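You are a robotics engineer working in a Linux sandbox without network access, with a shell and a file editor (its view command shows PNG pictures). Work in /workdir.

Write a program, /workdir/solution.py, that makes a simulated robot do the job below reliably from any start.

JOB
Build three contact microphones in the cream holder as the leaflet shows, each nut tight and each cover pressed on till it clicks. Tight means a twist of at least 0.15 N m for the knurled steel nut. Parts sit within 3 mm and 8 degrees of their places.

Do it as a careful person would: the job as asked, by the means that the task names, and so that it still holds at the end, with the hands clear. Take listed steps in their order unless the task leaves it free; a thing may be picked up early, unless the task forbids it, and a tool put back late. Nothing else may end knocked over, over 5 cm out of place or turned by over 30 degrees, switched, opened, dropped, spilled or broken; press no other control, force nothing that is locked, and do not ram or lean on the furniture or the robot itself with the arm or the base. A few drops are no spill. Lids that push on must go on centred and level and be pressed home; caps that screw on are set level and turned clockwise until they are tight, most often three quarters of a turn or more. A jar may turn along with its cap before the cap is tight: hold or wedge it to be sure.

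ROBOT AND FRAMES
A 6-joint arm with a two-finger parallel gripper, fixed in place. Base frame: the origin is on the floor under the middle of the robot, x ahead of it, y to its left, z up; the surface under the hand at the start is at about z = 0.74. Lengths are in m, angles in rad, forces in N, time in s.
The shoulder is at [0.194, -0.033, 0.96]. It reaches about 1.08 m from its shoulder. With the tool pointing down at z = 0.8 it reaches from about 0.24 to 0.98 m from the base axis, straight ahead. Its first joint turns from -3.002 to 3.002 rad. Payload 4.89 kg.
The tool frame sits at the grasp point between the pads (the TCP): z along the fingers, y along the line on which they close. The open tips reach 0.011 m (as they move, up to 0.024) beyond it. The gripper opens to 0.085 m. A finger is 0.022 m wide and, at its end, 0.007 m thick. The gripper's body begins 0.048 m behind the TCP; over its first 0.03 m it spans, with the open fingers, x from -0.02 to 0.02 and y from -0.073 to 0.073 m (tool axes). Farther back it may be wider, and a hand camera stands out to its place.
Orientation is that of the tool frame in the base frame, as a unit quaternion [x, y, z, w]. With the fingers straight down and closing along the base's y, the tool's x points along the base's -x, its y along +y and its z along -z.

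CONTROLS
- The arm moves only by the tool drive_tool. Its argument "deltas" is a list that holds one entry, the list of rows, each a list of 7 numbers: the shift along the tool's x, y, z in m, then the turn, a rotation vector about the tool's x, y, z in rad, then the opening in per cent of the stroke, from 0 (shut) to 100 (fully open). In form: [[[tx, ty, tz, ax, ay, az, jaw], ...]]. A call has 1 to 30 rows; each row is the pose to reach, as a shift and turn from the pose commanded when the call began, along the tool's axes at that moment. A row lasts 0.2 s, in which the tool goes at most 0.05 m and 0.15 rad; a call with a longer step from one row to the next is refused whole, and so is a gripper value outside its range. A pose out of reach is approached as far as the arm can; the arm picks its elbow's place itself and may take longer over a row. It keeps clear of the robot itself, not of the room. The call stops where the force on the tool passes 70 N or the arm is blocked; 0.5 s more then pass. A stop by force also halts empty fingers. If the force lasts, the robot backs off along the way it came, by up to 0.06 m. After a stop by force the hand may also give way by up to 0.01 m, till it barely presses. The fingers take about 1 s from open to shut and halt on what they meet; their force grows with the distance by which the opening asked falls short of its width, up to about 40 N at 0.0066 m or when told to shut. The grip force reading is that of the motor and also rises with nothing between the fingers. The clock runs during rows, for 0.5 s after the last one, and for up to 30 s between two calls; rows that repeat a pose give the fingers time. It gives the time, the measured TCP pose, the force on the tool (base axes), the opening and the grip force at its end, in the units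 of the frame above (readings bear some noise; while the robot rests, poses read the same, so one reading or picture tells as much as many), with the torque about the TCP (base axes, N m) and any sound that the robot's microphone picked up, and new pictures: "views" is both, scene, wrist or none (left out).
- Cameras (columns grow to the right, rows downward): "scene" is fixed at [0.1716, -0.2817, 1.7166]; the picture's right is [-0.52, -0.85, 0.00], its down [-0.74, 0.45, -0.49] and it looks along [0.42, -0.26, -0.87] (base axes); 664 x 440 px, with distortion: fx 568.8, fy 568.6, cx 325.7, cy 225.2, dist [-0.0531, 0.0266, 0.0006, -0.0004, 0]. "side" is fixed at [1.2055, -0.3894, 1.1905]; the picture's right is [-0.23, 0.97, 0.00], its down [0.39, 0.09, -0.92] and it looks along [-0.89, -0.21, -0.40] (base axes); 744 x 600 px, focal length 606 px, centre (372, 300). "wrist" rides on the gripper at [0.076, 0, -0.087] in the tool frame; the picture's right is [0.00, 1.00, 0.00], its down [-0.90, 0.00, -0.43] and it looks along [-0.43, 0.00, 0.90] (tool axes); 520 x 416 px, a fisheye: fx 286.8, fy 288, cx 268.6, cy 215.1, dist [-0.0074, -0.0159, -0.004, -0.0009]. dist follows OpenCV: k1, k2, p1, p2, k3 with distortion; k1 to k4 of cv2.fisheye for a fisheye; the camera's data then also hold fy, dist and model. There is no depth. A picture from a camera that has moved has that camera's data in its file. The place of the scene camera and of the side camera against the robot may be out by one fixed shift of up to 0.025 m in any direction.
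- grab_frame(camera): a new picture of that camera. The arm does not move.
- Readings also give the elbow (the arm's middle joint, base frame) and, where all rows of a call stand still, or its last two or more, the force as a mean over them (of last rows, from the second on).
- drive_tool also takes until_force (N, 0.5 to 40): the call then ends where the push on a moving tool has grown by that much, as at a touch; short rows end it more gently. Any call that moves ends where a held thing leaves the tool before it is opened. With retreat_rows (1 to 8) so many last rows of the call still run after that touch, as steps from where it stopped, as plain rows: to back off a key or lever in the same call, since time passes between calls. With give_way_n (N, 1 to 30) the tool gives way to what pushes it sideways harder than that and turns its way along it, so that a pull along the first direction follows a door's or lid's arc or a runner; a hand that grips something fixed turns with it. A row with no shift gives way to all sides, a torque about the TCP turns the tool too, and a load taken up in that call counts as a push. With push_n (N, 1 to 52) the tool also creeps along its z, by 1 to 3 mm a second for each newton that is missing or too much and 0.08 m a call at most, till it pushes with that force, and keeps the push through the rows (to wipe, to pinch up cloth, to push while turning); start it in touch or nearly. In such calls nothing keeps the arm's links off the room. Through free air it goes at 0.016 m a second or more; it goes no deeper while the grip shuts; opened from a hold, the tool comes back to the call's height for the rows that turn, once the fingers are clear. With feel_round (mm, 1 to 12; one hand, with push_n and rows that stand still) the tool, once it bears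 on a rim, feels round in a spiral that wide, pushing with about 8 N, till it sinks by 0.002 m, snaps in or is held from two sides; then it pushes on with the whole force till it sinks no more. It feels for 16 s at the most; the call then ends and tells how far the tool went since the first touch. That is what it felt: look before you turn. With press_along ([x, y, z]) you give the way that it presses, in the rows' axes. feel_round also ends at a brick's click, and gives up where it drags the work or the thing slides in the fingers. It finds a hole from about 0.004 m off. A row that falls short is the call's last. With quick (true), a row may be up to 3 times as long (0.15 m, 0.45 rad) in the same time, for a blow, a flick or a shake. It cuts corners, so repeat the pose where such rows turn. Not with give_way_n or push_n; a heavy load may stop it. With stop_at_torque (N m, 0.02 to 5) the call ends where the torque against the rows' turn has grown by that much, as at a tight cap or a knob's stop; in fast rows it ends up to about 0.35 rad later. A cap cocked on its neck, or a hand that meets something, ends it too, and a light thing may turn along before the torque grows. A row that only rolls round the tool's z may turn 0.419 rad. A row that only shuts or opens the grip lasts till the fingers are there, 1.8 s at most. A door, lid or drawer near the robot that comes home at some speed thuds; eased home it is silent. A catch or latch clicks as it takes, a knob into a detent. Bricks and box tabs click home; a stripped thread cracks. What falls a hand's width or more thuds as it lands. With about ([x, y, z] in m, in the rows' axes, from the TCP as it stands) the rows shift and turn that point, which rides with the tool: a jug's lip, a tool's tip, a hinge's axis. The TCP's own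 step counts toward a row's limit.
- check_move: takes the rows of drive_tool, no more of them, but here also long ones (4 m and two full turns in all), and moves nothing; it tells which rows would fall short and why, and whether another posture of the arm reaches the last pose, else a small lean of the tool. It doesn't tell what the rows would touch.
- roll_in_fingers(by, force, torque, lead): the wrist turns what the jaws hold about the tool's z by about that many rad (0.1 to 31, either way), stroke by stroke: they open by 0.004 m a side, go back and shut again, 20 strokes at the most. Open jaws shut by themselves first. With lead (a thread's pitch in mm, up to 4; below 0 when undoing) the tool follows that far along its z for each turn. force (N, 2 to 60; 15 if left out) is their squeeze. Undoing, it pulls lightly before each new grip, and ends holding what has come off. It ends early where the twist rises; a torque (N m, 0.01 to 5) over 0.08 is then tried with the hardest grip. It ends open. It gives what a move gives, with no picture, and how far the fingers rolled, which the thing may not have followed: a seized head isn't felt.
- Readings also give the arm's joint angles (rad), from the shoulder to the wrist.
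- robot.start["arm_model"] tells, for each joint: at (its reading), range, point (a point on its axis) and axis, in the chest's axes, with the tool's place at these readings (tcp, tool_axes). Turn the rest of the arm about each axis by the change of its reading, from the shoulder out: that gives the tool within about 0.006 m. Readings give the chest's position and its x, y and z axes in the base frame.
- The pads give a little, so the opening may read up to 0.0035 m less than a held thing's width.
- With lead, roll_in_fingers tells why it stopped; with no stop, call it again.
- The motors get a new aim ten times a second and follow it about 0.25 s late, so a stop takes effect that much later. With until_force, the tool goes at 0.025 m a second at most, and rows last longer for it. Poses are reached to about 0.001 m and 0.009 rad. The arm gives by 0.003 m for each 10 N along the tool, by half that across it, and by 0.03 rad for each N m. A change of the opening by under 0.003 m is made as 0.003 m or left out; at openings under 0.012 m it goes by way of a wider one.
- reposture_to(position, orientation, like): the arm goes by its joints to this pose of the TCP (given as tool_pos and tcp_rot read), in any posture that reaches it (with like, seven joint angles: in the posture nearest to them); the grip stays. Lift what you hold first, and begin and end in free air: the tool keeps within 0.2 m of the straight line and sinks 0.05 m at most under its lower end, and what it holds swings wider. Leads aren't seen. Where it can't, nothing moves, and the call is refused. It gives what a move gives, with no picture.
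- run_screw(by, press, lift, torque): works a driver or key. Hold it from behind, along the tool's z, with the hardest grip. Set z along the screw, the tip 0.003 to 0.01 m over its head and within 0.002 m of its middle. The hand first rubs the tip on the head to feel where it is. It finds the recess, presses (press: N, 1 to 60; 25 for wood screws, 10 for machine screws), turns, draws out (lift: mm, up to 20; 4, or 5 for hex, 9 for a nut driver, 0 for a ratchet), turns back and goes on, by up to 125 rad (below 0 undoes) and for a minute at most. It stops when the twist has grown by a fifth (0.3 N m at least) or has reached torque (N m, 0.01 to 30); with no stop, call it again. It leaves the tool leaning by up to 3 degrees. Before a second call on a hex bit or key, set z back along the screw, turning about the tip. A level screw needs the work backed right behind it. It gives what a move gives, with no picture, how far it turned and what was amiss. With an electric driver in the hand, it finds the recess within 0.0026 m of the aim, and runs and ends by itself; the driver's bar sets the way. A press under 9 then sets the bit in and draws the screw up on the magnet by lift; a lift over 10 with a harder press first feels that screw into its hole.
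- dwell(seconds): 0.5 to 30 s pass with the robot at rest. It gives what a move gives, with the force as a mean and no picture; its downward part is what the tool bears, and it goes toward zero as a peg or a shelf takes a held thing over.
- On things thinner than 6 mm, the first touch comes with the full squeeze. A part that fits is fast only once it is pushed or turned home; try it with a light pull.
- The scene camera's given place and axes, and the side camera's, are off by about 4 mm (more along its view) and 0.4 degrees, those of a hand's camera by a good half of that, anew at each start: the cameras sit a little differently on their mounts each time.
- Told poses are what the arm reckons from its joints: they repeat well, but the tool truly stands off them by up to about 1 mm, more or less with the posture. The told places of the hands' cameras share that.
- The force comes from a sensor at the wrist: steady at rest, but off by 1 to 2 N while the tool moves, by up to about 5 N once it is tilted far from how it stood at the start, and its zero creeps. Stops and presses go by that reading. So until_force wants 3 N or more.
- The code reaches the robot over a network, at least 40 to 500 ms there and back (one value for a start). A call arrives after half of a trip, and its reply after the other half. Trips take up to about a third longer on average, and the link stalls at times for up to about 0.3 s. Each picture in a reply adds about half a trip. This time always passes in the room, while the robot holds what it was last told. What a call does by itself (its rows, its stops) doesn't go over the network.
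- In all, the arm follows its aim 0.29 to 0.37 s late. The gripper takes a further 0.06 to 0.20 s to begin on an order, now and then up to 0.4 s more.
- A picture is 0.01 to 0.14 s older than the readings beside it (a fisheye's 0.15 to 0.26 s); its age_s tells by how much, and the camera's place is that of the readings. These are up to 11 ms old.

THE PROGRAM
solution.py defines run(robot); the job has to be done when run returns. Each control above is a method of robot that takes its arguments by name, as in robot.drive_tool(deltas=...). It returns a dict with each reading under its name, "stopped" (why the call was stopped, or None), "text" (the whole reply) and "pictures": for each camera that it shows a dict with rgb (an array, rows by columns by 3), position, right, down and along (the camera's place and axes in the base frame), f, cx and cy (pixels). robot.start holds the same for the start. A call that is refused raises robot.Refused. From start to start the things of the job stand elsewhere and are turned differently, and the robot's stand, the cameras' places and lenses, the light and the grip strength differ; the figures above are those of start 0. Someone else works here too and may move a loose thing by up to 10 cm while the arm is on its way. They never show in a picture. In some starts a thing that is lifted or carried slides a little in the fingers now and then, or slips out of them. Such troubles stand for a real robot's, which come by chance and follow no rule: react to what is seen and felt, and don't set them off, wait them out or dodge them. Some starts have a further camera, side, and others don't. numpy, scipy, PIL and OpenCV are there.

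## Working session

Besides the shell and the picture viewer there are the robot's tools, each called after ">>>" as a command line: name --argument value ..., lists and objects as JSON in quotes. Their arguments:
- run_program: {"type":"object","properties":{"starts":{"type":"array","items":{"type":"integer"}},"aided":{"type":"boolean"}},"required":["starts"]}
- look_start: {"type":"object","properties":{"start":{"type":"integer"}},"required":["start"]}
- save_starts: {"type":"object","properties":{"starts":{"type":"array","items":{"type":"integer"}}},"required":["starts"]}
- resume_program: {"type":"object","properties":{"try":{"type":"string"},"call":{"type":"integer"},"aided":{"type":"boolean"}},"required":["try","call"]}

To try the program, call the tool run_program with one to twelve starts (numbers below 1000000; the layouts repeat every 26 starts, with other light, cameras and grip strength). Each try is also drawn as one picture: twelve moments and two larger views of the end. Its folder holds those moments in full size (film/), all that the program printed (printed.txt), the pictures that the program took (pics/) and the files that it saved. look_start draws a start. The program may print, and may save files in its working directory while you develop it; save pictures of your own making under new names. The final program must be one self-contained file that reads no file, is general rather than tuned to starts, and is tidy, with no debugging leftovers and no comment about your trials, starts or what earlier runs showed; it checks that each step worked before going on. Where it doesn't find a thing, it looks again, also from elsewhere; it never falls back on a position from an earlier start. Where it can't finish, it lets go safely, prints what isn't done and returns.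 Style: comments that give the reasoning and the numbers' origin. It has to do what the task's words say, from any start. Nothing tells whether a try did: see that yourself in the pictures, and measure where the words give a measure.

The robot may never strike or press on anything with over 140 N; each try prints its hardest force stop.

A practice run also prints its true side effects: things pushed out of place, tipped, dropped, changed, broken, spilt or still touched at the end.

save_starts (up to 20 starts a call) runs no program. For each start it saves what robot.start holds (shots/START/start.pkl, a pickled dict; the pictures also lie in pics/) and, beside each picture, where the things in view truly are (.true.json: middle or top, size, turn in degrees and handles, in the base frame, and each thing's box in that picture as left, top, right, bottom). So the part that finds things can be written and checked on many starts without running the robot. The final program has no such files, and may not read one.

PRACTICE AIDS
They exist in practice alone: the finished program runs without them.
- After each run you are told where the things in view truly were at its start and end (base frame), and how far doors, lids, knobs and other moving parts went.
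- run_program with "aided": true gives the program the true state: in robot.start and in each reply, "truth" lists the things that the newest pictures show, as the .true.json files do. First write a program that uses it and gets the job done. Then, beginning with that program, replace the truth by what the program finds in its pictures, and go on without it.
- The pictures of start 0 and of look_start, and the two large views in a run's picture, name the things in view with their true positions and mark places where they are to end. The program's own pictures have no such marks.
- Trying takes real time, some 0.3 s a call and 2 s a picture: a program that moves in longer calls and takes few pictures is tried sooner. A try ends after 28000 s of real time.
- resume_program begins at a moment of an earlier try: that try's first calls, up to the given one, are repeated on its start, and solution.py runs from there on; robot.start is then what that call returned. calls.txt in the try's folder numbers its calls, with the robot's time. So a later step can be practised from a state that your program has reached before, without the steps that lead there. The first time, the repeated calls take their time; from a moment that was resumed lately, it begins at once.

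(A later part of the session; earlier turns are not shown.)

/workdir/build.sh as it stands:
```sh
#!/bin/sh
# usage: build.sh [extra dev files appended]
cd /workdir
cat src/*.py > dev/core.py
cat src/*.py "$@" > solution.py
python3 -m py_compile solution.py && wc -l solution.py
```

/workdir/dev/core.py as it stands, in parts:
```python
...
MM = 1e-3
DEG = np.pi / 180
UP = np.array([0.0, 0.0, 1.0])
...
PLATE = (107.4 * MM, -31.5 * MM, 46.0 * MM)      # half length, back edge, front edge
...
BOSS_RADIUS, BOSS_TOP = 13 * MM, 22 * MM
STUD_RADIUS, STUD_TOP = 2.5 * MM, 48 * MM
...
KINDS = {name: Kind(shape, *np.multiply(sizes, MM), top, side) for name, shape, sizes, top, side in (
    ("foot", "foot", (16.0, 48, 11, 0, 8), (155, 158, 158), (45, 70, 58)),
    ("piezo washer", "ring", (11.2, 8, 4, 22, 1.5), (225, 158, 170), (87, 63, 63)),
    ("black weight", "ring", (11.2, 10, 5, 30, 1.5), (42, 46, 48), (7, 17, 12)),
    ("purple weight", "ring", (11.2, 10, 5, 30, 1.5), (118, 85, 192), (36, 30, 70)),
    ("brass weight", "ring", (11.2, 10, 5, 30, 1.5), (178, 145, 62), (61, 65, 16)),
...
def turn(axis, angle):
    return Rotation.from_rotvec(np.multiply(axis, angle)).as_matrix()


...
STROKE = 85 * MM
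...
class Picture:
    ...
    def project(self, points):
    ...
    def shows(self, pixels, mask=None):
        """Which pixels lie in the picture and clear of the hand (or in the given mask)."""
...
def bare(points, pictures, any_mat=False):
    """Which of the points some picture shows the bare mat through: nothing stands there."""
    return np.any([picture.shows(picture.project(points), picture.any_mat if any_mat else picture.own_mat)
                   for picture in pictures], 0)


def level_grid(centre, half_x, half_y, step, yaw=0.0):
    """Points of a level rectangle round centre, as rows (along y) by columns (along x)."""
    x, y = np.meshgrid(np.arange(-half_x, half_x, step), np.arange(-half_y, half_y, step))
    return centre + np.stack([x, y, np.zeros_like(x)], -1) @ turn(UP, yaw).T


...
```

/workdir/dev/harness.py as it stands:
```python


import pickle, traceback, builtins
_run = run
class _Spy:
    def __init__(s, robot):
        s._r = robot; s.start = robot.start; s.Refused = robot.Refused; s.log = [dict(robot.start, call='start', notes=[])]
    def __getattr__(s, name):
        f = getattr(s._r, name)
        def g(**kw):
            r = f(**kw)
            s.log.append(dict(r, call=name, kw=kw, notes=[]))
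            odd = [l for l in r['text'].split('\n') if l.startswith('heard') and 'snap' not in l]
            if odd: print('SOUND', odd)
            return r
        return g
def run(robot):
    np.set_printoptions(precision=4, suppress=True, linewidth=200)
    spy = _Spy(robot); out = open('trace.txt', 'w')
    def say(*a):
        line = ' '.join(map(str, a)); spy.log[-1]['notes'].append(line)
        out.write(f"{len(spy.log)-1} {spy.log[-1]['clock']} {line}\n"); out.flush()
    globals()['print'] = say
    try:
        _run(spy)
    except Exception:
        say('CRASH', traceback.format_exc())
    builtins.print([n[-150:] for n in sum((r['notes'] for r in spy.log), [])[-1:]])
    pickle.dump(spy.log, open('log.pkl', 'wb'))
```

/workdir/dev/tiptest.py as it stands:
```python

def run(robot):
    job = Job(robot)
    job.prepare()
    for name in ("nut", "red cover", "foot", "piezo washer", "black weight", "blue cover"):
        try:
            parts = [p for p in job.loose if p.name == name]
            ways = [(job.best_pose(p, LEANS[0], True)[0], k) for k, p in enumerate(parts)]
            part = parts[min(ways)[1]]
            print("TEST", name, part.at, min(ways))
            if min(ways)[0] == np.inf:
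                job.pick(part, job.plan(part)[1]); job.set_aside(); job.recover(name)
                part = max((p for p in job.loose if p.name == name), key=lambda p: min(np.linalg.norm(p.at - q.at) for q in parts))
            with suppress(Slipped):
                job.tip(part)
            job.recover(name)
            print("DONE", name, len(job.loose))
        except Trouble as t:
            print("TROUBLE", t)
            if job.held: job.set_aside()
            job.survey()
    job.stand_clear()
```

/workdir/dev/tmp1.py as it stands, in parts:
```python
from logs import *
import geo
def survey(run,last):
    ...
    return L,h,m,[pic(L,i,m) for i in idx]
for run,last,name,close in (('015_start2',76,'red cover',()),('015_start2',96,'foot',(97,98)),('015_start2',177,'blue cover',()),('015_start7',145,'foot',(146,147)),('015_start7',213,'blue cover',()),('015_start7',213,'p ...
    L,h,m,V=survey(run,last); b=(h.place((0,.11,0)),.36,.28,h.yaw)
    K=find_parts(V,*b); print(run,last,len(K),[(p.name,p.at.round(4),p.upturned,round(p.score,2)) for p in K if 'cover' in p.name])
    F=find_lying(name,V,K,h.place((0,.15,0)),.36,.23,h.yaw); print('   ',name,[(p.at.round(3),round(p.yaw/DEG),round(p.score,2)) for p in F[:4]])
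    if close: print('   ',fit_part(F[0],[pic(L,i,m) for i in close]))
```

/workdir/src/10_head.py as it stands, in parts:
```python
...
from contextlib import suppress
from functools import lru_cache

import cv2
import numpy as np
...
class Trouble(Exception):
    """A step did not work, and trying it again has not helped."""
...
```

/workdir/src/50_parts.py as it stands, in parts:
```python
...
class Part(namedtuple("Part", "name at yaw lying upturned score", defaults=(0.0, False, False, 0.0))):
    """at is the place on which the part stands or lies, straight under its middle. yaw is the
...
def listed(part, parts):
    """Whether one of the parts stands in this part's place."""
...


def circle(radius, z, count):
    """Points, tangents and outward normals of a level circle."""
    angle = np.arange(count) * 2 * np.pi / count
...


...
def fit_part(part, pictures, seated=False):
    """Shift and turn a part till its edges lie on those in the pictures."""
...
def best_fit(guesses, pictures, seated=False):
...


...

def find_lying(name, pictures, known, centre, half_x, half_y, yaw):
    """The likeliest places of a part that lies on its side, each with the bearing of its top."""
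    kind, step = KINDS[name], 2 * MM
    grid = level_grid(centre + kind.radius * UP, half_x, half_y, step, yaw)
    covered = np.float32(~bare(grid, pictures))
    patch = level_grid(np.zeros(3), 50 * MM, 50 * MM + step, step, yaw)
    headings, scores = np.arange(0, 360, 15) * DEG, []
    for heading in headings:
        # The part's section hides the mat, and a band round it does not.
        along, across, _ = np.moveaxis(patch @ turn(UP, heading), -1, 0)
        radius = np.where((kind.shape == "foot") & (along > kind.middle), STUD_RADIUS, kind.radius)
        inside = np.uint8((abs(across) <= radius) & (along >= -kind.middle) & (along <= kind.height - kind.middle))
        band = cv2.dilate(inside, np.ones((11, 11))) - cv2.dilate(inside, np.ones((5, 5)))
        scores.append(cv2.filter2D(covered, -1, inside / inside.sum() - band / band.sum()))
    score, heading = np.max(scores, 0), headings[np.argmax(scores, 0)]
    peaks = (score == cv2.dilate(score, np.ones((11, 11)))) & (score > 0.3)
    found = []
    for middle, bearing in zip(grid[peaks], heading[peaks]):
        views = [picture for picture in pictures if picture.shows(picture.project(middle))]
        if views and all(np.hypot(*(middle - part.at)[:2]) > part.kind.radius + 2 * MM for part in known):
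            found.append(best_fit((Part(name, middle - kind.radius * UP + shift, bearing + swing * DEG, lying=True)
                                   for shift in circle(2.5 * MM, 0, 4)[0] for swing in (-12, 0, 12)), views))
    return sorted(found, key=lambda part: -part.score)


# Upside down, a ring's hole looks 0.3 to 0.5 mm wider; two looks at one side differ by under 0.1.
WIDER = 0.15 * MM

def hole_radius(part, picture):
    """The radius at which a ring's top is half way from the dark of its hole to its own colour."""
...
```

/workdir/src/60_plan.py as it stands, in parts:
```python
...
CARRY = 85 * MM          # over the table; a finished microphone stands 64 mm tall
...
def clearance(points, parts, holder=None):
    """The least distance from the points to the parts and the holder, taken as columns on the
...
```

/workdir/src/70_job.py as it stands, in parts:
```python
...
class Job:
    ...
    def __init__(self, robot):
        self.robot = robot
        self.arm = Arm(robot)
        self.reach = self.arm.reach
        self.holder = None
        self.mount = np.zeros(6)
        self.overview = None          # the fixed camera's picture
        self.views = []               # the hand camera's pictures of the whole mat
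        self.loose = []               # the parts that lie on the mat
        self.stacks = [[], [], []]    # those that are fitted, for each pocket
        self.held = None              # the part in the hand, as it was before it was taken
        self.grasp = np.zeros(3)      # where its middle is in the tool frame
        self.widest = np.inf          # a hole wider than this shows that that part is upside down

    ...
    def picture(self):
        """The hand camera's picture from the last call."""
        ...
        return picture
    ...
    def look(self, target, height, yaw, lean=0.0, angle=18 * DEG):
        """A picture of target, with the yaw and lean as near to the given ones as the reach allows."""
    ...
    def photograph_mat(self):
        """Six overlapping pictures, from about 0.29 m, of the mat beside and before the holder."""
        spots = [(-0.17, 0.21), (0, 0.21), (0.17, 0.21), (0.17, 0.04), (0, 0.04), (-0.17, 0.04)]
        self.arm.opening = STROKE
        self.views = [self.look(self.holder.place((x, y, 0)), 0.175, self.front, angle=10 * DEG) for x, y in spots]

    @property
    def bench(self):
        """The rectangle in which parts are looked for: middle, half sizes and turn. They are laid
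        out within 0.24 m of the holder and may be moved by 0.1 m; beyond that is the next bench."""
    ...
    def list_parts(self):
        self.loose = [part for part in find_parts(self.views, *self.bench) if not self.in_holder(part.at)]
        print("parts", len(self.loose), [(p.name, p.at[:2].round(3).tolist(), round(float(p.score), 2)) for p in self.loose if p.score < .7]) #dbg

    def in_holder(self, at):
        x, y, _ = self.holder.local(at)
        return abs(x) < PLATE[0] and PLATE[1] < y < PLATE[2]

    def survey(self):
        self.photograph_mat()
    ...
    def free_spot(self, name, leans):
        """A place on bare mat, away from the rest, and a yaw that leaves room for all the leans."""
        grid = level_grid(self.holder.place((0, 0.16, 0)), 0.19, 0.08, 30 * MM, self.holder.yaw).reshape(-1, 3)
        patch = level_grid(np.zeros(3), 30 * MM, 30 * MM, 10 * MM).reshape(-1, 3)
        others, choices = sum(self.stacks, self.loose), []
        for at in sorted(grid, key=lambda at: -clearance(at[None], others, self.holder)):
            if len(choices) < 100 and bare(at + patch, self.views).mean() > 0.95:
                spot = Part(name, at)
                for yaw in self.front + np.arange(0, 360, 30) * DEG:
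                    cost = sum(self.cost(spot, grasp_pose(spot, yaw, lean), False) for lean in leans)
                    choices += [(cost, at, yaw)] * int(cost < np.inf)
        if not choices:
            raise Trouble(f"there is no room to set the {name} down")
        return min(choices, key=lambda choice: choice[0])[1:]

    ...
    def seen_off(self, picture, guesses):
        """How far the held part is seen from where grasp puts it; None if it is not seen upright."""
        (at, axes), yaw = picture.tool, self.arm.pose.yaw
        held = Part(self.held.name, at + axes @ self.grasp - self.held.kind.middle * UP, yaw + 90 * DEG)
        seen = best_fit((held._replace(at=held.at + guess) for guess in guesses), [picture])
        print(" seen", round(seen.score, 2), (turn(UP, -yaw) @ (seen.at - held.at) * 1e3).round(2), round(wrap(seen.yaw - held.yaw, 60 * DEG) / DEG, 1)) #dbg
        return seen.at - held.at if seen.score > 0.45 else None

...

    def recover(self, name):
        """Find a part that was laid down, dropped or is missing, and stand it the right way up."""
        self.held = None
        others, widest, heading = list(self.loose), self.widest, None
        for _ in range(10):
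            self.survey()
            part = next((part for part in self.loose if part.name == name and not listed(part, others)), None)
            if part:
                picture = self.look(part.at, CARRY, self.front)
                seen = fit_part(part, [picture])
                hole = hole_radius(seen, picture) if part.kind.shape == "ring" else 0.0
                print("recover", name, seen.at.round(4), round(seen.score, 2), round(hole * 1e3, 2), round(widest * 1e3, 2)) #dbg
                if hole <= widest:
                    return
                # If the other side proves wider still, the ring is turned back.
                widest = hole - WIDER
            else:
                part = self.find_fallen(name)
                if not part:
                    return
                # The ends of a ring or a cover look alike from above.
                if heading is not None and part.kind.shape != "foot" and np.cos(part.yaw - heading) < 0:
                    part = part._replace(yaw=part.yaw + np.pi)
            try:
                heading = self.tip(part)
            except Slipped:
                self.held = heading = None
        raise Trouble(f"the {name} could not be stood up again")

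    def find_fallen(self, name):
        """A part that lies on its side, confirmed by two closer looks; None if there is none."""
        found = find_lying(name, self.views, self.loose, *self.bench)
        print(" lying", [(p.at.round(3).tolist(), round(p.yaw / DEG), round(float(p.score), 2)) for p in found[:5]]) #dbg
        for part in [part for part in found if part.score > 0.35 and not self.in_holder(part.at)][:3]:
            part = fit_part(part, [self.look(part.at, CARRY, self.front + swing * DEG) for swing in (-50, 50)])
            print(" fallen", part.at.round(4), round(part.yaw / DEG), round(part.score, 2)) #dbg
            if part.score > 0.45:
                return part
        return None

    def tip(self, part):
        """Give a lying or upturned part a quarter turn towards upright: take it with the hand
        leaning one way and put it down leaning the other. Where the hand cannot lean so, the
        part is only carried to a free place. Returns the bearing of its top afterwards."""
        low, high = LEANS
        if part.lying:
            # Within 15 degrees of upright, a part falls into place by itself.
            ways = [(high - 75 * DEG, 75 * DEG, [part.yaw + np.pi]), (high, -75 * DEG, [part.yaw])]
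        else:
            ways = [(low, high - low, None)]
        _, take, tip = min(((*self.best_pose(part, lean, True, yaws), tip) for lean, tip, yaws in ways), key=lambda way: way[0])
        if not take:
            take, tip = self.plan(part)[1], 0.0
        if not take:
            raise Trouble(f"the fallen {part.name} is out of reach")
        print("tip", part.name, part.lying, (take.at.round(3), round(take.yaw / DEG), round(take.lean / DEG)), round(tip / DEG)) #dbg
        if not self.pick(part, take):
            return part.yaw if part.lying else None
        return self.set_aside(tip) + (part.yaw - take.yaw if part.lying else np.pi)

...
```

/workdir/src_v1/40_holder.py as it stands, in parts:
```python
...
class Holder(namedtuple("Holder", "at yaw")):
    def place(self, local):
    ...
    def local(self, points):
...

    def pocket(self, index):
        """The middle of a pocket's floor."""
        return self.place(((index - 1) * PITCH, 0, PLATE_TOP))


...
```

View /workdir/tmp/lying.png

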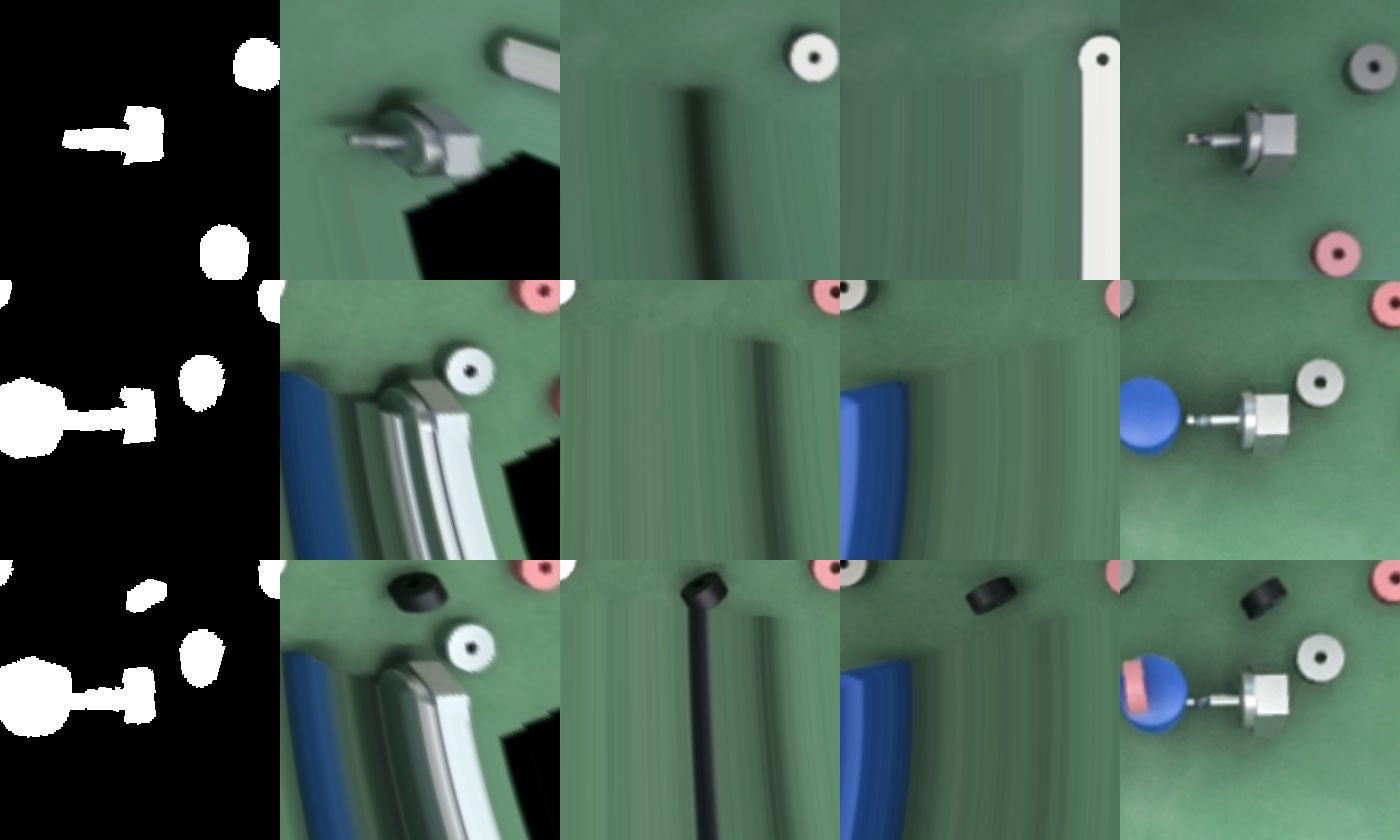

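```bash
cd /workdir && python3 - <<'E'
def sub(f,a,b):
    s=open(f).read(); assert s.count(a)==1,(f,a,s.count(a)); open(f,'w').write(s.replace(a,b))
Q='src/50_parts.py';J='src/70_job.py'
s=open(Q).read()
a=s.index('def find_lying('); b=s.index('# Upside down, a ring')
s=s[:a]+'''def find_lying(name, pictures, known, holder):
    """The likeliest places of a part that lies on its side, each with the bearing of its top."""
    kind, step = KINDS[name], 2 * MM
    # The search stays 40 mm short of the leaflet, so that each find can be looked at from above.
    grid = level_grid(holder.place((0, 0.15, kind.radius)), 0.36, 0.23, step, holder.yaw)
    covered = ~bare(grid, pictures) & ~holder.covers(grid)
    for part in known:
        covered &= np.linalg.norm((grid - part.at)[..., :2], axis=-1) > part.kind.radius + 4 * MM
    patch = level_grid(np.zeros(3), 50 * MM, 50 * MM + step, step, holder.yaw)
    headings, scores = np.arange(0, 360, 15) * DEG, []
    for heading in headings:
        # The part's section hides the mat, and a band round it does not. A foot's slanting flats
        # mirror the mat, so it counts as no wider than its boss.
        along, across, _ = np.moveaxis(patch @ turn(UP, heading), -1, 0)
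        along = along + kind.middle
        radius = np.where(along > BOSS_TOP, STUD_RADIUS, BOSS_RADIUS) if kind.shape == "foot" else kind.radius
        inside = np.uint8((abs(across) <= radius) & (along >= 0) & (along <= kind.height))
        band = cv2.dilate(inside, np.ones((11, 11))) - cv2.dilate(inside, np.ones((5, 5)))
        scores.append(cv2.filter2D(np.float32(covered), -1, inside / inside.sum() - band / band.sum()))
    score, heading = cv2.blur(np.max(scores, 0), (3, 3)), headings[np.argmax(scores, 0)]
    peaks = (score == cv2.dilate(score, np.ones((11, 11)))) & (score > 0.3)
    found = []
    for middle, bearing in zip(grid[peaks], heading[peaks]):
        views = [picture for picture in pictures if picture.shows(picture.project(middle))]
        if views:
            found.append(best_fit((Part(name, middle - kind.radius * UP + shift, bearing + swing * DEG, lying=True)
                                   for shift in circle(2.5 * MM, 0, 4)[0] for swing in (-12, 0, 12)), views))
    return sorted(found, key=lambda part: -part.score)


'''+s[b:]
s=s.replace("WIDER = 0.15 * MM","WIDER = 0.18 * MM")
open(Q,'w').write(s)
sub('src/40_holder.py','''    def pocket(self, index):''','''    def covers(self, points):
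        """Which of the points lie over the plate."""
        x, y, _ = np.moveaxis(self.local(points), -1, 0)
        return (abs(x) < PLATE[0]) & (y > PLATE[1]) & (y < PLATE[2])

    def pocket(self, index):''')
s=open(J).read()
s=s.replace('''    def in_holder(self, at):
        x, y, _ = self.holder.local(at)
        return abs(x) < PLATE[0] and PLATE[1] < y < PLATE[2]

''','').replace('self.in_holder(','self.holder.covers(')
open(J,'w').write(s)
E
sed -i 's/F=find_lying(name,V,K,h.place((0,.15,0)),.36,.23,h.yaw)/F=find_lying(name,V,K,h)/; s/print(run,last,len(K),.*$/print(run,last,len(K))/' dev/tmp1.py
sed -i "s/('015_start2',28,'nut',(29,30))/('015_start2',28,'nut',(29,30)),('015_start7',182,'foot',()),('015_start7',182,'black weight',(183,184)),('015_start2',112,'piezo washer',(113,114)),('015_start2',59,'red cover',(60,61)),('015_start2',177,'foot',())/" dev/tmp1.py; time ./py dev/tmp1.py | sed 's/np.float64//g;s/array//g'
```

```text
015_start2 76 15
    red cover [(([ 0.158, -0.772,  0.739]), 89, (0.24)), (([ 0.158, -0.662,  0.739]), 89, (0.24)), (([ 0.158, -0.662,  0.739]), 90, (0.24)), (([ 0.158, -0.579,  0.739]), 87, (0.24))]
015_start2 96 14
    foot [(([ 0.515, -0.592,  0.739]), 179, (0.63)), (([ 0.519, -0.795,  0.739]), 257, (0.26)), (([ 0.293, -0.796,  0.739]), 292, (0.23)), (([ 0.342, -0.749,  0.739]), 173, (0.22))]
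    Part(name='foot', at=([ 0.5151, -0.5922,  0.7394]), yaw=(3.145191236369808), lying=True, upturned=False, score=(0.4396551724137931))
015_start2 177 13
    blue cover [(([ 0.4  , -0.57 ,  0.739]), 90, (0.91)), (([ 0.51 , -0.583,  0.739]), 7, (0.25)), (([ 0.158, -0.561,  0.739]), 93, (0.24)), (([ 0.158, -0.632,  0.739]), 89, (0.23))]
015_start7 145 14
    foot [(([ 0.507, -0.581,  0.74 ]), 181, (0.57)), (([ 0.521, -0.756,  0.74 ]), -2, (0.26)), (([ 0.505, -0.888,  0.74 ]), 171, (0.25)), (([ 0.568, -0.792,  0.74 ]), 259, (0.24))]
    Part(name='foot', at=([ 0.5064, -0.5802,  0.7401]), yaw=(3.1285356361109873), lying=True, upturned=False, score=(0.5258620689655172))
015_start7 213 12
    blue cover [(([ 0.479, -0.636,  0.74 ]), 30, (0.86)), (([ 0.498, -0.58 ,  0.74 ]), 12, (0.29)), (([ 0.208, -0.783,  0.74 ]), 90, (0.24)), (([ 0.208, -0.783,  0.74 ]), 90, (0.24))]
015_start7 213 12
    piezo washer [(([ 0.471, -0.564,  0.74 ]), 182, (0.9)), (([ 0.343, -0.797,  0.74 ]), 126, (0.38)), (([ 0.506, -0.582,  0.74 ]), -6, (0.36)), (([ 0.572, -0.797,  0.74 ]), 55, (0.35))]
015_start2 28 14
    nut [(([ 0.574, -0.599,  0.739]), 61, (0.76)), (([ 0.525, -0.796,  0.739]), 70, (0.39)), (([ 0.289, -0.798,  0.739]), 111, (0.36)), (([ 0.339, -0.757,  0.739]), 88, (0.33))]
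    Part(name='nut', at=([ 0.5743, -0.5988,  0.7394]), yaw=(1.0776319648776713), lying=True, upturned=False, score=(0.7619047619047619))
015_start7 182 12
    foot [(([ 0.506, -0.578,  0.74 ]), 180, (0.59)), (([ 0.347, -0.792,  0.74 ]), 276, (0.24)), (([ 0.394, -0.755,  0.74 ]), 177, (0.24)), (([ 0.593, -0.863,  0.74 ]), 22, (0.23))]
015_start7 182 12
    black weight [(([ 0.51, -0.63,  0.74]), 59, (0.85)), (([ 0.58 , -0.798,  0.74 ]), 10, (0.41)), (([ 0.658, -0.868,  0.74 ]), 15, (0.38)), (([ 0.506, -0.582,  0.74 ]), -5, (0.38))]
    Part(name='black weight', at=([ 0.5098, -0.6298,  0.7401]), yaw=(1.0299103359997923), lying=True, upturned=False, score=(0.872093023255814))
015_start2 112 13
    piezo washer [(([ 0.488, -0.628,  0.739]), 0, (0.89)), (([ 0.523, -0.797,  0.739]), 12, (0.41)), (([ 0.498, -0.587,  0.739]), 90, (0.4)), (([ 0.523, -0.587,  0.739]), 1, (0.37))]
    Part(name='piezo washer', at=([ 0.4878, -0.628 ,  0.7394]), yaw=(0.012646106870818925), lying=True, upturned=False, score=(0.9019607843137255))
015_start2 59 14
    red cover [(([ 0.516, -0.598,  0.739]), -1, (0.82)), (([ 0.158, -0.749,  0.739]), 89, (0.24)), (([ 0.158, -0.707,  0.739]), 88, (0.24)), (([ 0.158, -0.75 ,  0.739]), 89, (0.24))]
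    Part(name='red cover', at=([ 0.5163, -0.5982,  0.7394]), yaw=(-0.01762347826243153), lying=True, upturned=False, score=(0.6818181818181818))
015_start2 177 13
    foot [(([ 0.518, -0.585,  0.739]), 182, (0.65)), (([ 0.401, -0.578,  0.739]), 89, (0.32)), (([ 0.402, -0.562,  0.739]), 274, (0.26)), (([ 0.517, -0.795,  0.739]), 262, (0.24))]
real	6m36.685s
user	6m31.590s
sys	0m0.606s
```

```bash
cd /workdir && python3 - <<'E'
def sub(f,a,b):
    s=open(f).read(); assert s.count(a)==1,(f,a,s.count(a)); open(f,'w').write(s.replace(a,b))
Q='src/50_parts.py';J='src/70_job.py'
sub(Q,'''    """The likeliest places of a part that lies on its side, each with the bearing of its top."""''','''    """A part of this name that lies on its side; None if there is none."""''')
sub(Q,'''    peaks = (score == cv2.dilate(score, np.ones((11, 11)))) & (score > 0.3)
    found = []
    for middle, bearing in zip(grid[peaks], heading[peaks]):
''','''    peaks = score == cv2.dilate(score, np.ones((11, 11)))
    found = []
    for _, middle, bearing in sorted(zip(score[peaks], grid[peaks], heading[peaks]), key=lambda peak: -peak[0])[:8]:
''')
sub(Q,'''    return sorted(found, key=lambda part: -part.score)
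''','''    print(" lying", [(p.at.round(3).tolist(), round(p.yaw / DEG), round(float(p.score), 2)) for p in found[:5]]) #dbg
    # Mirroring steel matches only 0.55 to 0.65 of its edges; the holder's pockets match up to 0.43.
    return max((part for part in found if part.score > 0.48), key=lambda part: part.score, default=None)
''')
s=open(J).read()
a=s.index('    def recover(self'); b=s.index('    def tip(self')
s=s[:a]+'''    def recover(self, name):
        """Find a part that was laid down, dropped or is missing, and stand it the right way up."""
        self.held = None
        others, widest, heading, misses = list(self.loose), self.widest, None, 0
        for _ in range(14):
            self.survey()
            part = (next((part for part in self.loose if part.name == name and not listed(part, others)), None)
                    or find_lying(name, self.views, self.loose, self.holder))
            print("recover", part) #dbg
            if not part:
                misses += 1
                if misses > 3:
                    raise Trouble(f"a {name} is not to be found")
                continue
            if part.lying:
                # The ends of a ring or a cover look alike from above.
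                if heading is not None and part.kind.shape != "foot" and np.cos(part.yaw - heading) < 0:
                    part = part._replace(yaw=part.yaw + np.pi)
            elif part.kind.shape == "ring":
                picture = self.look(part.at, CARRY, self.front)
                hole = hole_radius(fit_part(part, [picture]), picture)
                print(" hole", round(hole * 1e3, 2), round(widest * 1e3, 2)) #dbg
                if hole <= widest:
                    return
                # If the other side proves wider still, the ring is turned back.
                widest = hole - WIDER
            elif not part.upturned:
                return
            self.held = heading = None
            with suppress(Slipped):
                heading = self.tip(part)
            self.held = None
        raise Trouble(f"the {name} could not be stood up again")

'''+s[b:]
s=s.replace('''            self.held = heading = None
            with suppress(Slipped):
                heading = self.tip(part)
            self.held = None
''','''            try:
                heading = self.tip(part)
            except Slipped:
                self.held = heading = None
''')
s=s.replace('''        """Six overlapping pictures, from about 0.29 m, of the mat beside and before the holder."""
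        spots = [(-0.17, 0.21), (0, 0.21), (0.17, 0.21), (0.17, 0.04), (0, 0.04), (-0.17, 0.04)]
        self.arm.opening = STROKE
        self.views = [self.look(self.holder.place((x, y, 0)), 0.175, self.front, angle=10 * DEG) for x, y in spots]
''','''        """Six overlapping pictures, from about 0.29 m, of the mat beside and before the holder.
        Each time they are taken from somewhat other places, so that a glare does not repeat."""
        spots = [(-0.17, 0.21), (0, 0.21), (0.17, 0.21), (0.17, 0.04), (0, 0.04), (-0.17, 0.04)]
        shift = next(self.shifts)
        self.arm.opening = STROKE
        self.views = [self.look(self.holder.place((*np.add(spot, shift), 0)), 0.175, self.front, angle=10 * DEG)
                      for spot in spots]
''')
s=s.replace('''        self.loose = []               #''','''        self.shifts = cycle([(0, 0), (0.03, 0.03), (-0.04, 0.01), (0.04, -0.01), (-0.02, 0.04)])
        self.loose = []               #''')
s=s.replace('''        for at in sorted(grid, key=lambda at: -clearance(at[None], others, self.holder)):
            if len(choices) < 100 and bare(at + patch, self.views).mean() > 0.95:
''','''        room = [clearance(at[None], others, self.holder) for at in grid]
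        for k in np.argsort(room)[::-1]:
            at = grid[k]
            if len(choices) < 100 and room[k] > 25 * MM and bare(at + patch, self.views).mean() > 0.95:
''')
s=s.replace('''        held = Part(self.held.name, at + axes @ self.grasp - self.held.kind.middle * UP, yaw + 90 * DEG)
''','''        held = self.held._replace(at=at + axes @ self.grasp - self.held.kind.middle * UP, yaw=yaw + 90 * DEG)
''')
open(J,'w').write(s)
sub('src/10_head.py','from functools import lru_cache\n','from functools import lru_cache\nfrom itertools import cycle\n')
E
grep -n "def clearance" -A25 src/60_plan.py | head -5
sed -i 's/F=find_lying(name,V,K,h); .*$/F=[find_lying(name,V,K,h)]/' dev/tmp1.py; time ./py dev/tmp1.py | sed 's/np.float64//g;s/array//g' | cut -c1-250
```

```text
42:def clearance(points, parts, holder=None):
43-    """The least distance from the points to the parts and the holder, taken as columns on the
44-    table. A hand that is clear of them is so on its straight way up as well."""
45-    columns = []
46-    for part in parts:
015_start2 76 15
 lying [([0.521, -0.798, 0.739], 142, 0.2), ([0.299, -0.795, 0.739], 58, 0.17), ([0.158, -0.637, 0.739], 90, 0.21), ([0.656, -0.553, 0.739], 90, 0.08), ([0.654, -0.6, 0.739], 90, 0.13)]
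015_start2 96 14
 lying [([0.515, -0.592, 0.739], 179, 0.63), ([0.293, -0.796, 0.739], 292, 0.23), ([0.519, -0.795, 0.739], 257, 0.26), ([0.164, -0.653, 0.739], 76, 0.13), ([0.163, -0.635, 0.739], 293, 0.13)]
    Part(name='foot', at=([ 0.5151, -0.5922,  0.7394]), yaw=(3.145191236369808), lying=True, upturned=False, score=(0.4396551724137931))
015_start2 177 13
 lying [([0.4, -0.57, 0.739], 90, 0.91), ([0.51, -0.583, 0.739], 7, 0.25), ([0.293, -0.795, 0.739], 23, 0.2), ([0.521, -0.798, 0.739], 142, 0.19), ([0.158, -0.632, 0.739], 89, 0.23)]
015_start7 145 14
 lying [([0.507, -0.581, 0.74], 181, 0.57), ([0.505, -0.888, 0.74], 171, 0.25), ([0.345, -0.792, 0.74], 280, 0.22), ([0.641, -0.852, 0.74], 307, 0.16), ([0.568, -0.792, 0.74], 259, 0.24)]
    Part(name='foot', at=([ 0.5064, -0.5802,  0.7401]), yaw=(3.1285356361109873), lying=True, upturned=False, score=(0.5258620689655172))
015_start7 213 12
 lying [([0.479, -0.636, 0.74], 30, 0.86), ([0.525, -0.884, 0.74], 21, 0.18), ([0.643, -0.866, 0.74], 94, 0.19), ([0.498, -0.58, 0.74], 12, 0.29), ([0.704, -0.78, 0.74], 85, 0.19)]
015_start7 213 12
 lying [([0.506, -0.582, 0.74], -6, 0.36), ([0.572, -0.797, 0.74], 55, 0.35), ([0.471, -0.564, 0.74], 182, 0.9), ([0.343, -0.797, 0.74], 126, 0.38), ([0.498, -0.884, 0.74], 105, 0.28)]
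015_start2 28 14
 lying [([0.233, -0.84, 0.739], 110, 0.21), ([0.525, -0.796, 0.739], 70, 0.39), ([0.574, -0.599, 0.739], 61, 0.76), ([0.289, -0.798, 0.739], 111, 0.36), ([0.312, -0.756, 0.739], 102, 0.22)]
    Part(name='nut', at=([ 0.5743, -0.5988,  0.7394]), yaw=(1.0776319648776713), lying=True, upturned=False, score=(0.7619047619047619))
015_start7 182 12
 lying [([0.506, -0.578, 0.74], 180, 0.59), ([0.506, -0.888, 0.74], 169, 0.23), ([0.347, -0.792, 0.74], 276, 0.24), ([0.568, -0.795, 0.74], 262, 0.23), ([0.642, -0.854, 0.74], 308, 0.16)]
015_start7 182 12
 lying [([0.58, -0.798, 0.74], 10, 0.41), ([0.334, -0.798, 0.74], 174, 0.37), ([0.506, -0.582, 0.74], -5, 0.38), ([0.497, -0.883, 0.74], 76, 0.24), ([0.51, -0.63, 0.74], 59, 0.85)]
    Part(name='black weight', at=([ 0.5098, -0.6298,  0.7401]), yaw=(1.0299103359997923), lying=True, upturned=False, score=(0.872093023255814))
015_start2 112 13
 lying [([0.523, -0.587, 0.739], 1, 0.37), ([0.488, -0.628, 0.739], 0, 0.89), ([0.498, -0.587, 0.739], 90, 0.4), ([0.523, -0.797, 0.739], 12, 0.41), ([0.292, -0.796, 0.739], 125, 0.37)]
    Part(name='piezo washer', at=([ 0.4878, -0.628 ,  0.7394]), yaw=(0.012646106870818925), lying=True, upturned=False, score=(0.9019607843137255))
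015_start2 59 14
 lying [([0.516, -0.598, 0.739], -1, 0.82), ([0.516, -0.799, 0.739], 56, 0.21), ([0.292, -0.798, 0.739], 37, 0.2), ([0.158, -0.64, 0.739], 90, 0.22), ([0.158, -0.58, 0.739], 86, 0.24)]
    Part(name='red cover', at=([ 0.5163, -0.5982,  0.7394]), yaw=(-0.01762347826243153), lying=True, upturned=False, score=(0.6818181818181818))
015_start2 177 13
 lying [([0.518, -0.585, 0.739], 182, 0.65), ([0.402, -0.562, 0.739], 274, 0.26), ([0.401, -0.578, 0.739], 89, 0.32), ([0.517, -0.795, 0.739], 262, 0.24), ([0.291, -0.797, 0.739], 142, 0.21)]
real	0m49.465s
user	0m48.679s
sys	0m0.520s
```

```bash
cd /workdir && sed -i 's/key=lambda peak: -peak\[0\])\[:8\]/key=lambda peak: -peak[0])[:20]/' src/50_parts.py && sed -i 's/for name in ("nut", "red cover", "foot", "piezo washer", "black weight", "blue cover")/for name in ("foot", "blue cover", "yellow cover", "piezo washer", "brass weight", "purple weight")/' dev/tiptest.py && ./build.sh dev/tiptest.py dev/harness.py
```

```text
1507 solution.py
```

>>> run_program --starts '[21,5,12]' --aided true

```text
start 21: the program ran to its end; ended at 609 s after 188 calls; force stops 0; side effects: none; picture: runs/016_start21/film.png
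truly, at the start (base frame, m): microphone foot middle [0.43, -0.663, 0.764], turned 91.0 degrees; pink piezo washer middle [0.342, -0.565, 0.744], turned -71.0 degrees; brass weight middle [0.371, -0.691, 0.745], turned -86.0 degrees; microphone foot middle [0.63, -0.585, 0.764], turned 20.0 degrees; pink piezo washer middle [0.699, -0.597, 0.744], turned -167.0 degrees; purple weight middle [0.294, -0.696, 0.745], turned 147.0 degrees; microphone foot middle [0.658, -0.713, 0.764], turned 111.0 degrees; pink piezo washer middle [0.261, -0.782, 0.744], turned 84.0 degrees; black weight middle [0.603, -0.716, 0.745], turned -101.0 degrees; knurled steel nut middle [0.656, -0.53, 0.744], turned -74.0 degrees; red microphone cover middle [0.251, -0.55, 0.759], turned 66.0 degrees; knurled steel nut middle [0.411, -0.573, 0.744], turned -177.0 degrees; yellow microphone cover middle [0.489, -0.62, 0.759], turned 140.0 degrees; knurled steel nut middle [0.546, -0.557, 0.744], turned -114.0 degrees; blue microphone cover middle [0.286, -0.635, 0.759], turned 162.0 degrees
truly, at the end (base frame, m): microphone foot middle [0.43, -0.663, 0.764], turned 91.0 degrees; pink piezo washer middle [0.385, -0.604, 0.744], turned -133.0 degrees; brass weight middle [0.327, -0.661, 0.745], turned -36.0 degrees; microphone foot middle [0.566, -0.603, 0.764], turned 30.0 degrees; pink piezo washer middle [0.699, -0.597, 0.744], turned -167.0 degrees; purple weight middle [0.536, -0.691, 0.745], turned -34.0 degrees; microphone foot middle [0.658, -0.713, 0.764], turned 111.0 degrees; pink piezo washer middle [0.261, -0.782, 0.744], turned 84.0 degrees; black weight middle [0.603, -0.716, 0.745], turned -101.0 degrees; knurled steel nut middle [0.656, -0.53, 0.744], turned -74.0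 degrees; red microphone cover middle [0.251, -0.55, 0.759], turned 66.0 degrees; knurled steel nut middle [0.411, -0.573, 0.744], turned -177.0 degrees; yellow microphone cover middle [0.474, -0.633, 0.759], turned 151.0 degrees; knurled steel nut middle [0.546, -0.557, 0.744], turned -114.0 degrees; blue microphone cover middle [0.59, -0.665, 0.759], turned 76.0 degrees; microphone leaflet middle [0.48, -0.967, 0.873], turned -173.0 degrees
['DONE purple weight 15']

start 5: the program ran to its end; ended at 587 s after 178 calls; force stops 0; side effects: none; picture: runs/016_start5/film.png
truly, at the start (base frame, m): microphone foot middle [0.512, -0.619, 0.764], turned 71.0 degrees; pink piezo washer middle [0.44, -0.55, 0.744], turned -128.0 degrees; brass weight middle [0.375, -0.684, 0.745], turned -149.0 degrees; microphone foot middle [0.251, -0.713, 0.764], turned -134.0 degrees; pink piezo washer middle [0.539, -0.719, 0.744], turned 19.0 degrees; purple weight middle [0.537, -0.555, 0.745], turned -63.0 degrees; microphone foot middle [0.45, -0.68, 0.764], turned -94.0 degrees; pink piezo washer middle [0.15, -0.744, 0.744], turned 104.0 degrees; black weight middle [0.459, -0.78, 0.745], turned 179.0 degrees; knurled steel nut middle [0.234, -0.544, 0.744], turned -34.0 degrees; red microphone cover middle [0.173, -0.675, 0.759], turned -95.0 degrees; knurled steel nut middle [0.112, -0.64, 0.744], turned -118.0 degrees; yellow microphone cover middle [0.319, -0.699, 0.759], turned -45.0 degrees; knurled steel nut middle [0.224, -0.592, 0.744], turned -155.0 degrees; blue microphone cover middle [0.113, -0.573, 0.759], turned -136.0 degrees; wooden tray middle [-0.085, -0.686, 0.754], turned 180.0 degrees
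truly, at the end (base frame, m): microphone foot middle [0.512, -0.619, 0.764], turned 71.0 degrees; pink piezo washer middle [0.44, -0.55, 0.744], turned -128.0 degrees; brass weight middle [0.477, -0.721, 0.745], turned -132.0 degrees; microphone foot middle [0.251, -0.713, 0.764], turned -134.0 degrees; pink piezo washer middle [0.477, -0.664, 0.744], turned 79.0 degrees; purple weight middle [0.537, -0.555, 0.745], turned -63.0 degrees; microphone foot middle [0.418, -0.632, 0.764], turned 30.0 degrees; pink piezo washer middle [0.15, -0.744, 0.744], turned 104.0 degrees; black weight middle [0.459, -0.78, 0.745], turned 179.0 degrees; knurled steel nut middle [0.234, -0.544, 0.744], turned -34.0 degrees; red microphone cover middle [0.173, -0.675, 0.759], turned -95.0 degrees; knurled steel nut middle [0.112, -0.64, 0.744], turned -118.0 degrees; yellow microphone cover middle [0.363, -0.631, 0.759], turned -97.0 degrees; knurled steel nut middle [0.224, -0.592, 0.744], turned -155.0 degrees; blue microphone cover middle [0.262, -0.634, 0.759], turned 90.0 degrees; yellow guard cage middle [0.628, -0.606, 0.779], turned 180.0 degrees
['parts 15 []']

start 12: the program ran to its end; ended at 589 s after 189 calls; force stops 0; side effects: none; picture: runs/016_start12/film.png
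truly, at the start (base frame, m): microphone foot middle [0.63, -0.599, 0.764], turned 91.0 degrees; pink piezo washer middle [0.209, -0.509, 0.744], turned 80.0 degrees; brass weight middle [0.244, -0.645, 0.745], turned 158.0 degrees; microphone foot middle [0.273, -0.528, 0.764], turned 33.0 degrees; pink piezo washer middle [0.568, -0.458, 0.744], turned 148.0 degrees; purple weight middle [0.351, -0.62, 0.745], turned 167.0 degrees; microphone foot middle [0.299, -0.601, 0.764], turned 113.0 degrees; pink piezo washer middle [0.281, -0.473, 0.744], turned -20.0 degrees; black weight middle [0.349, -0.507, 0.745], turned -32.0 degrees; knurled steel nut middle [0.369, -0.555, 0.744], turned 110.0 degrees; red microphone cover middle [0.365, -0.45, 0.759], turned 42.0 degrees; knurled steel nut middle [0.531, -0.573, 0.744], turned -65.0 degrees; yellow microphone cover middle [0.211, -0.574, 0.759], turned 169.0 degrees; knurled steel nut middle [0.423, -0.551, 0.744], turned 29.0 degrees; blue microphone cover middle [0.178, -0.418, 0.759], turned -175.0 degrees; yellow guard cage middle [0.725, -0.506, 0.779], turned -180.0 degrees
truly, at the end (base frame, m): microphone foot middle [0.577, -0.622, 0.764], turned 180.0 degrees; pink piezo washer middle [0.209, -0.509, 0.744], turned 80.0 degrees; brass weight middle [0.602, -0.508, 0.745], turned -167.0 degrees; microphone foot middle [0.273, -0.528, 0.764], turned 33.0 degrees; pink piezo washer middle [0.397, -0.502, 0.744], turned 123.0 degrees; purple weight middle [0.578, -0.561, 0.745], turned 125.0 degrees; microphone foot middle [0.299, -0.601, 0.764], turned 113.0 degrees; pink piezo washer middle [0.281, -0.473, 0.744], turned -20.0 degrees; black weight middle [0.349, -0.507, 0.745], turned -32.0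 degrees; knurled steel nut middle [0.369, -0.555, 0.744], turned 110.0 degrees; red microphone cover middle [0.365, -0.45, 0.759], turned 42.0 degrees; knurled steel nut middle [0.531, -0.573, 0.744], turned -65.0 degrees; yellow microphone cover middle [0.487, -0.597, 0.759], turned 154.0 degrees; knurled steel nut middle [0.423, -0.551, 0.744], turned 29.0 degrees; blue microphone cover middle [0.509, -0.51, 0.759], turned 76.0 degrees; yellow guard cage middle [0.725, -0.506, 0.779], turned -180.0 degrees
['DONE purple weight 15']
```

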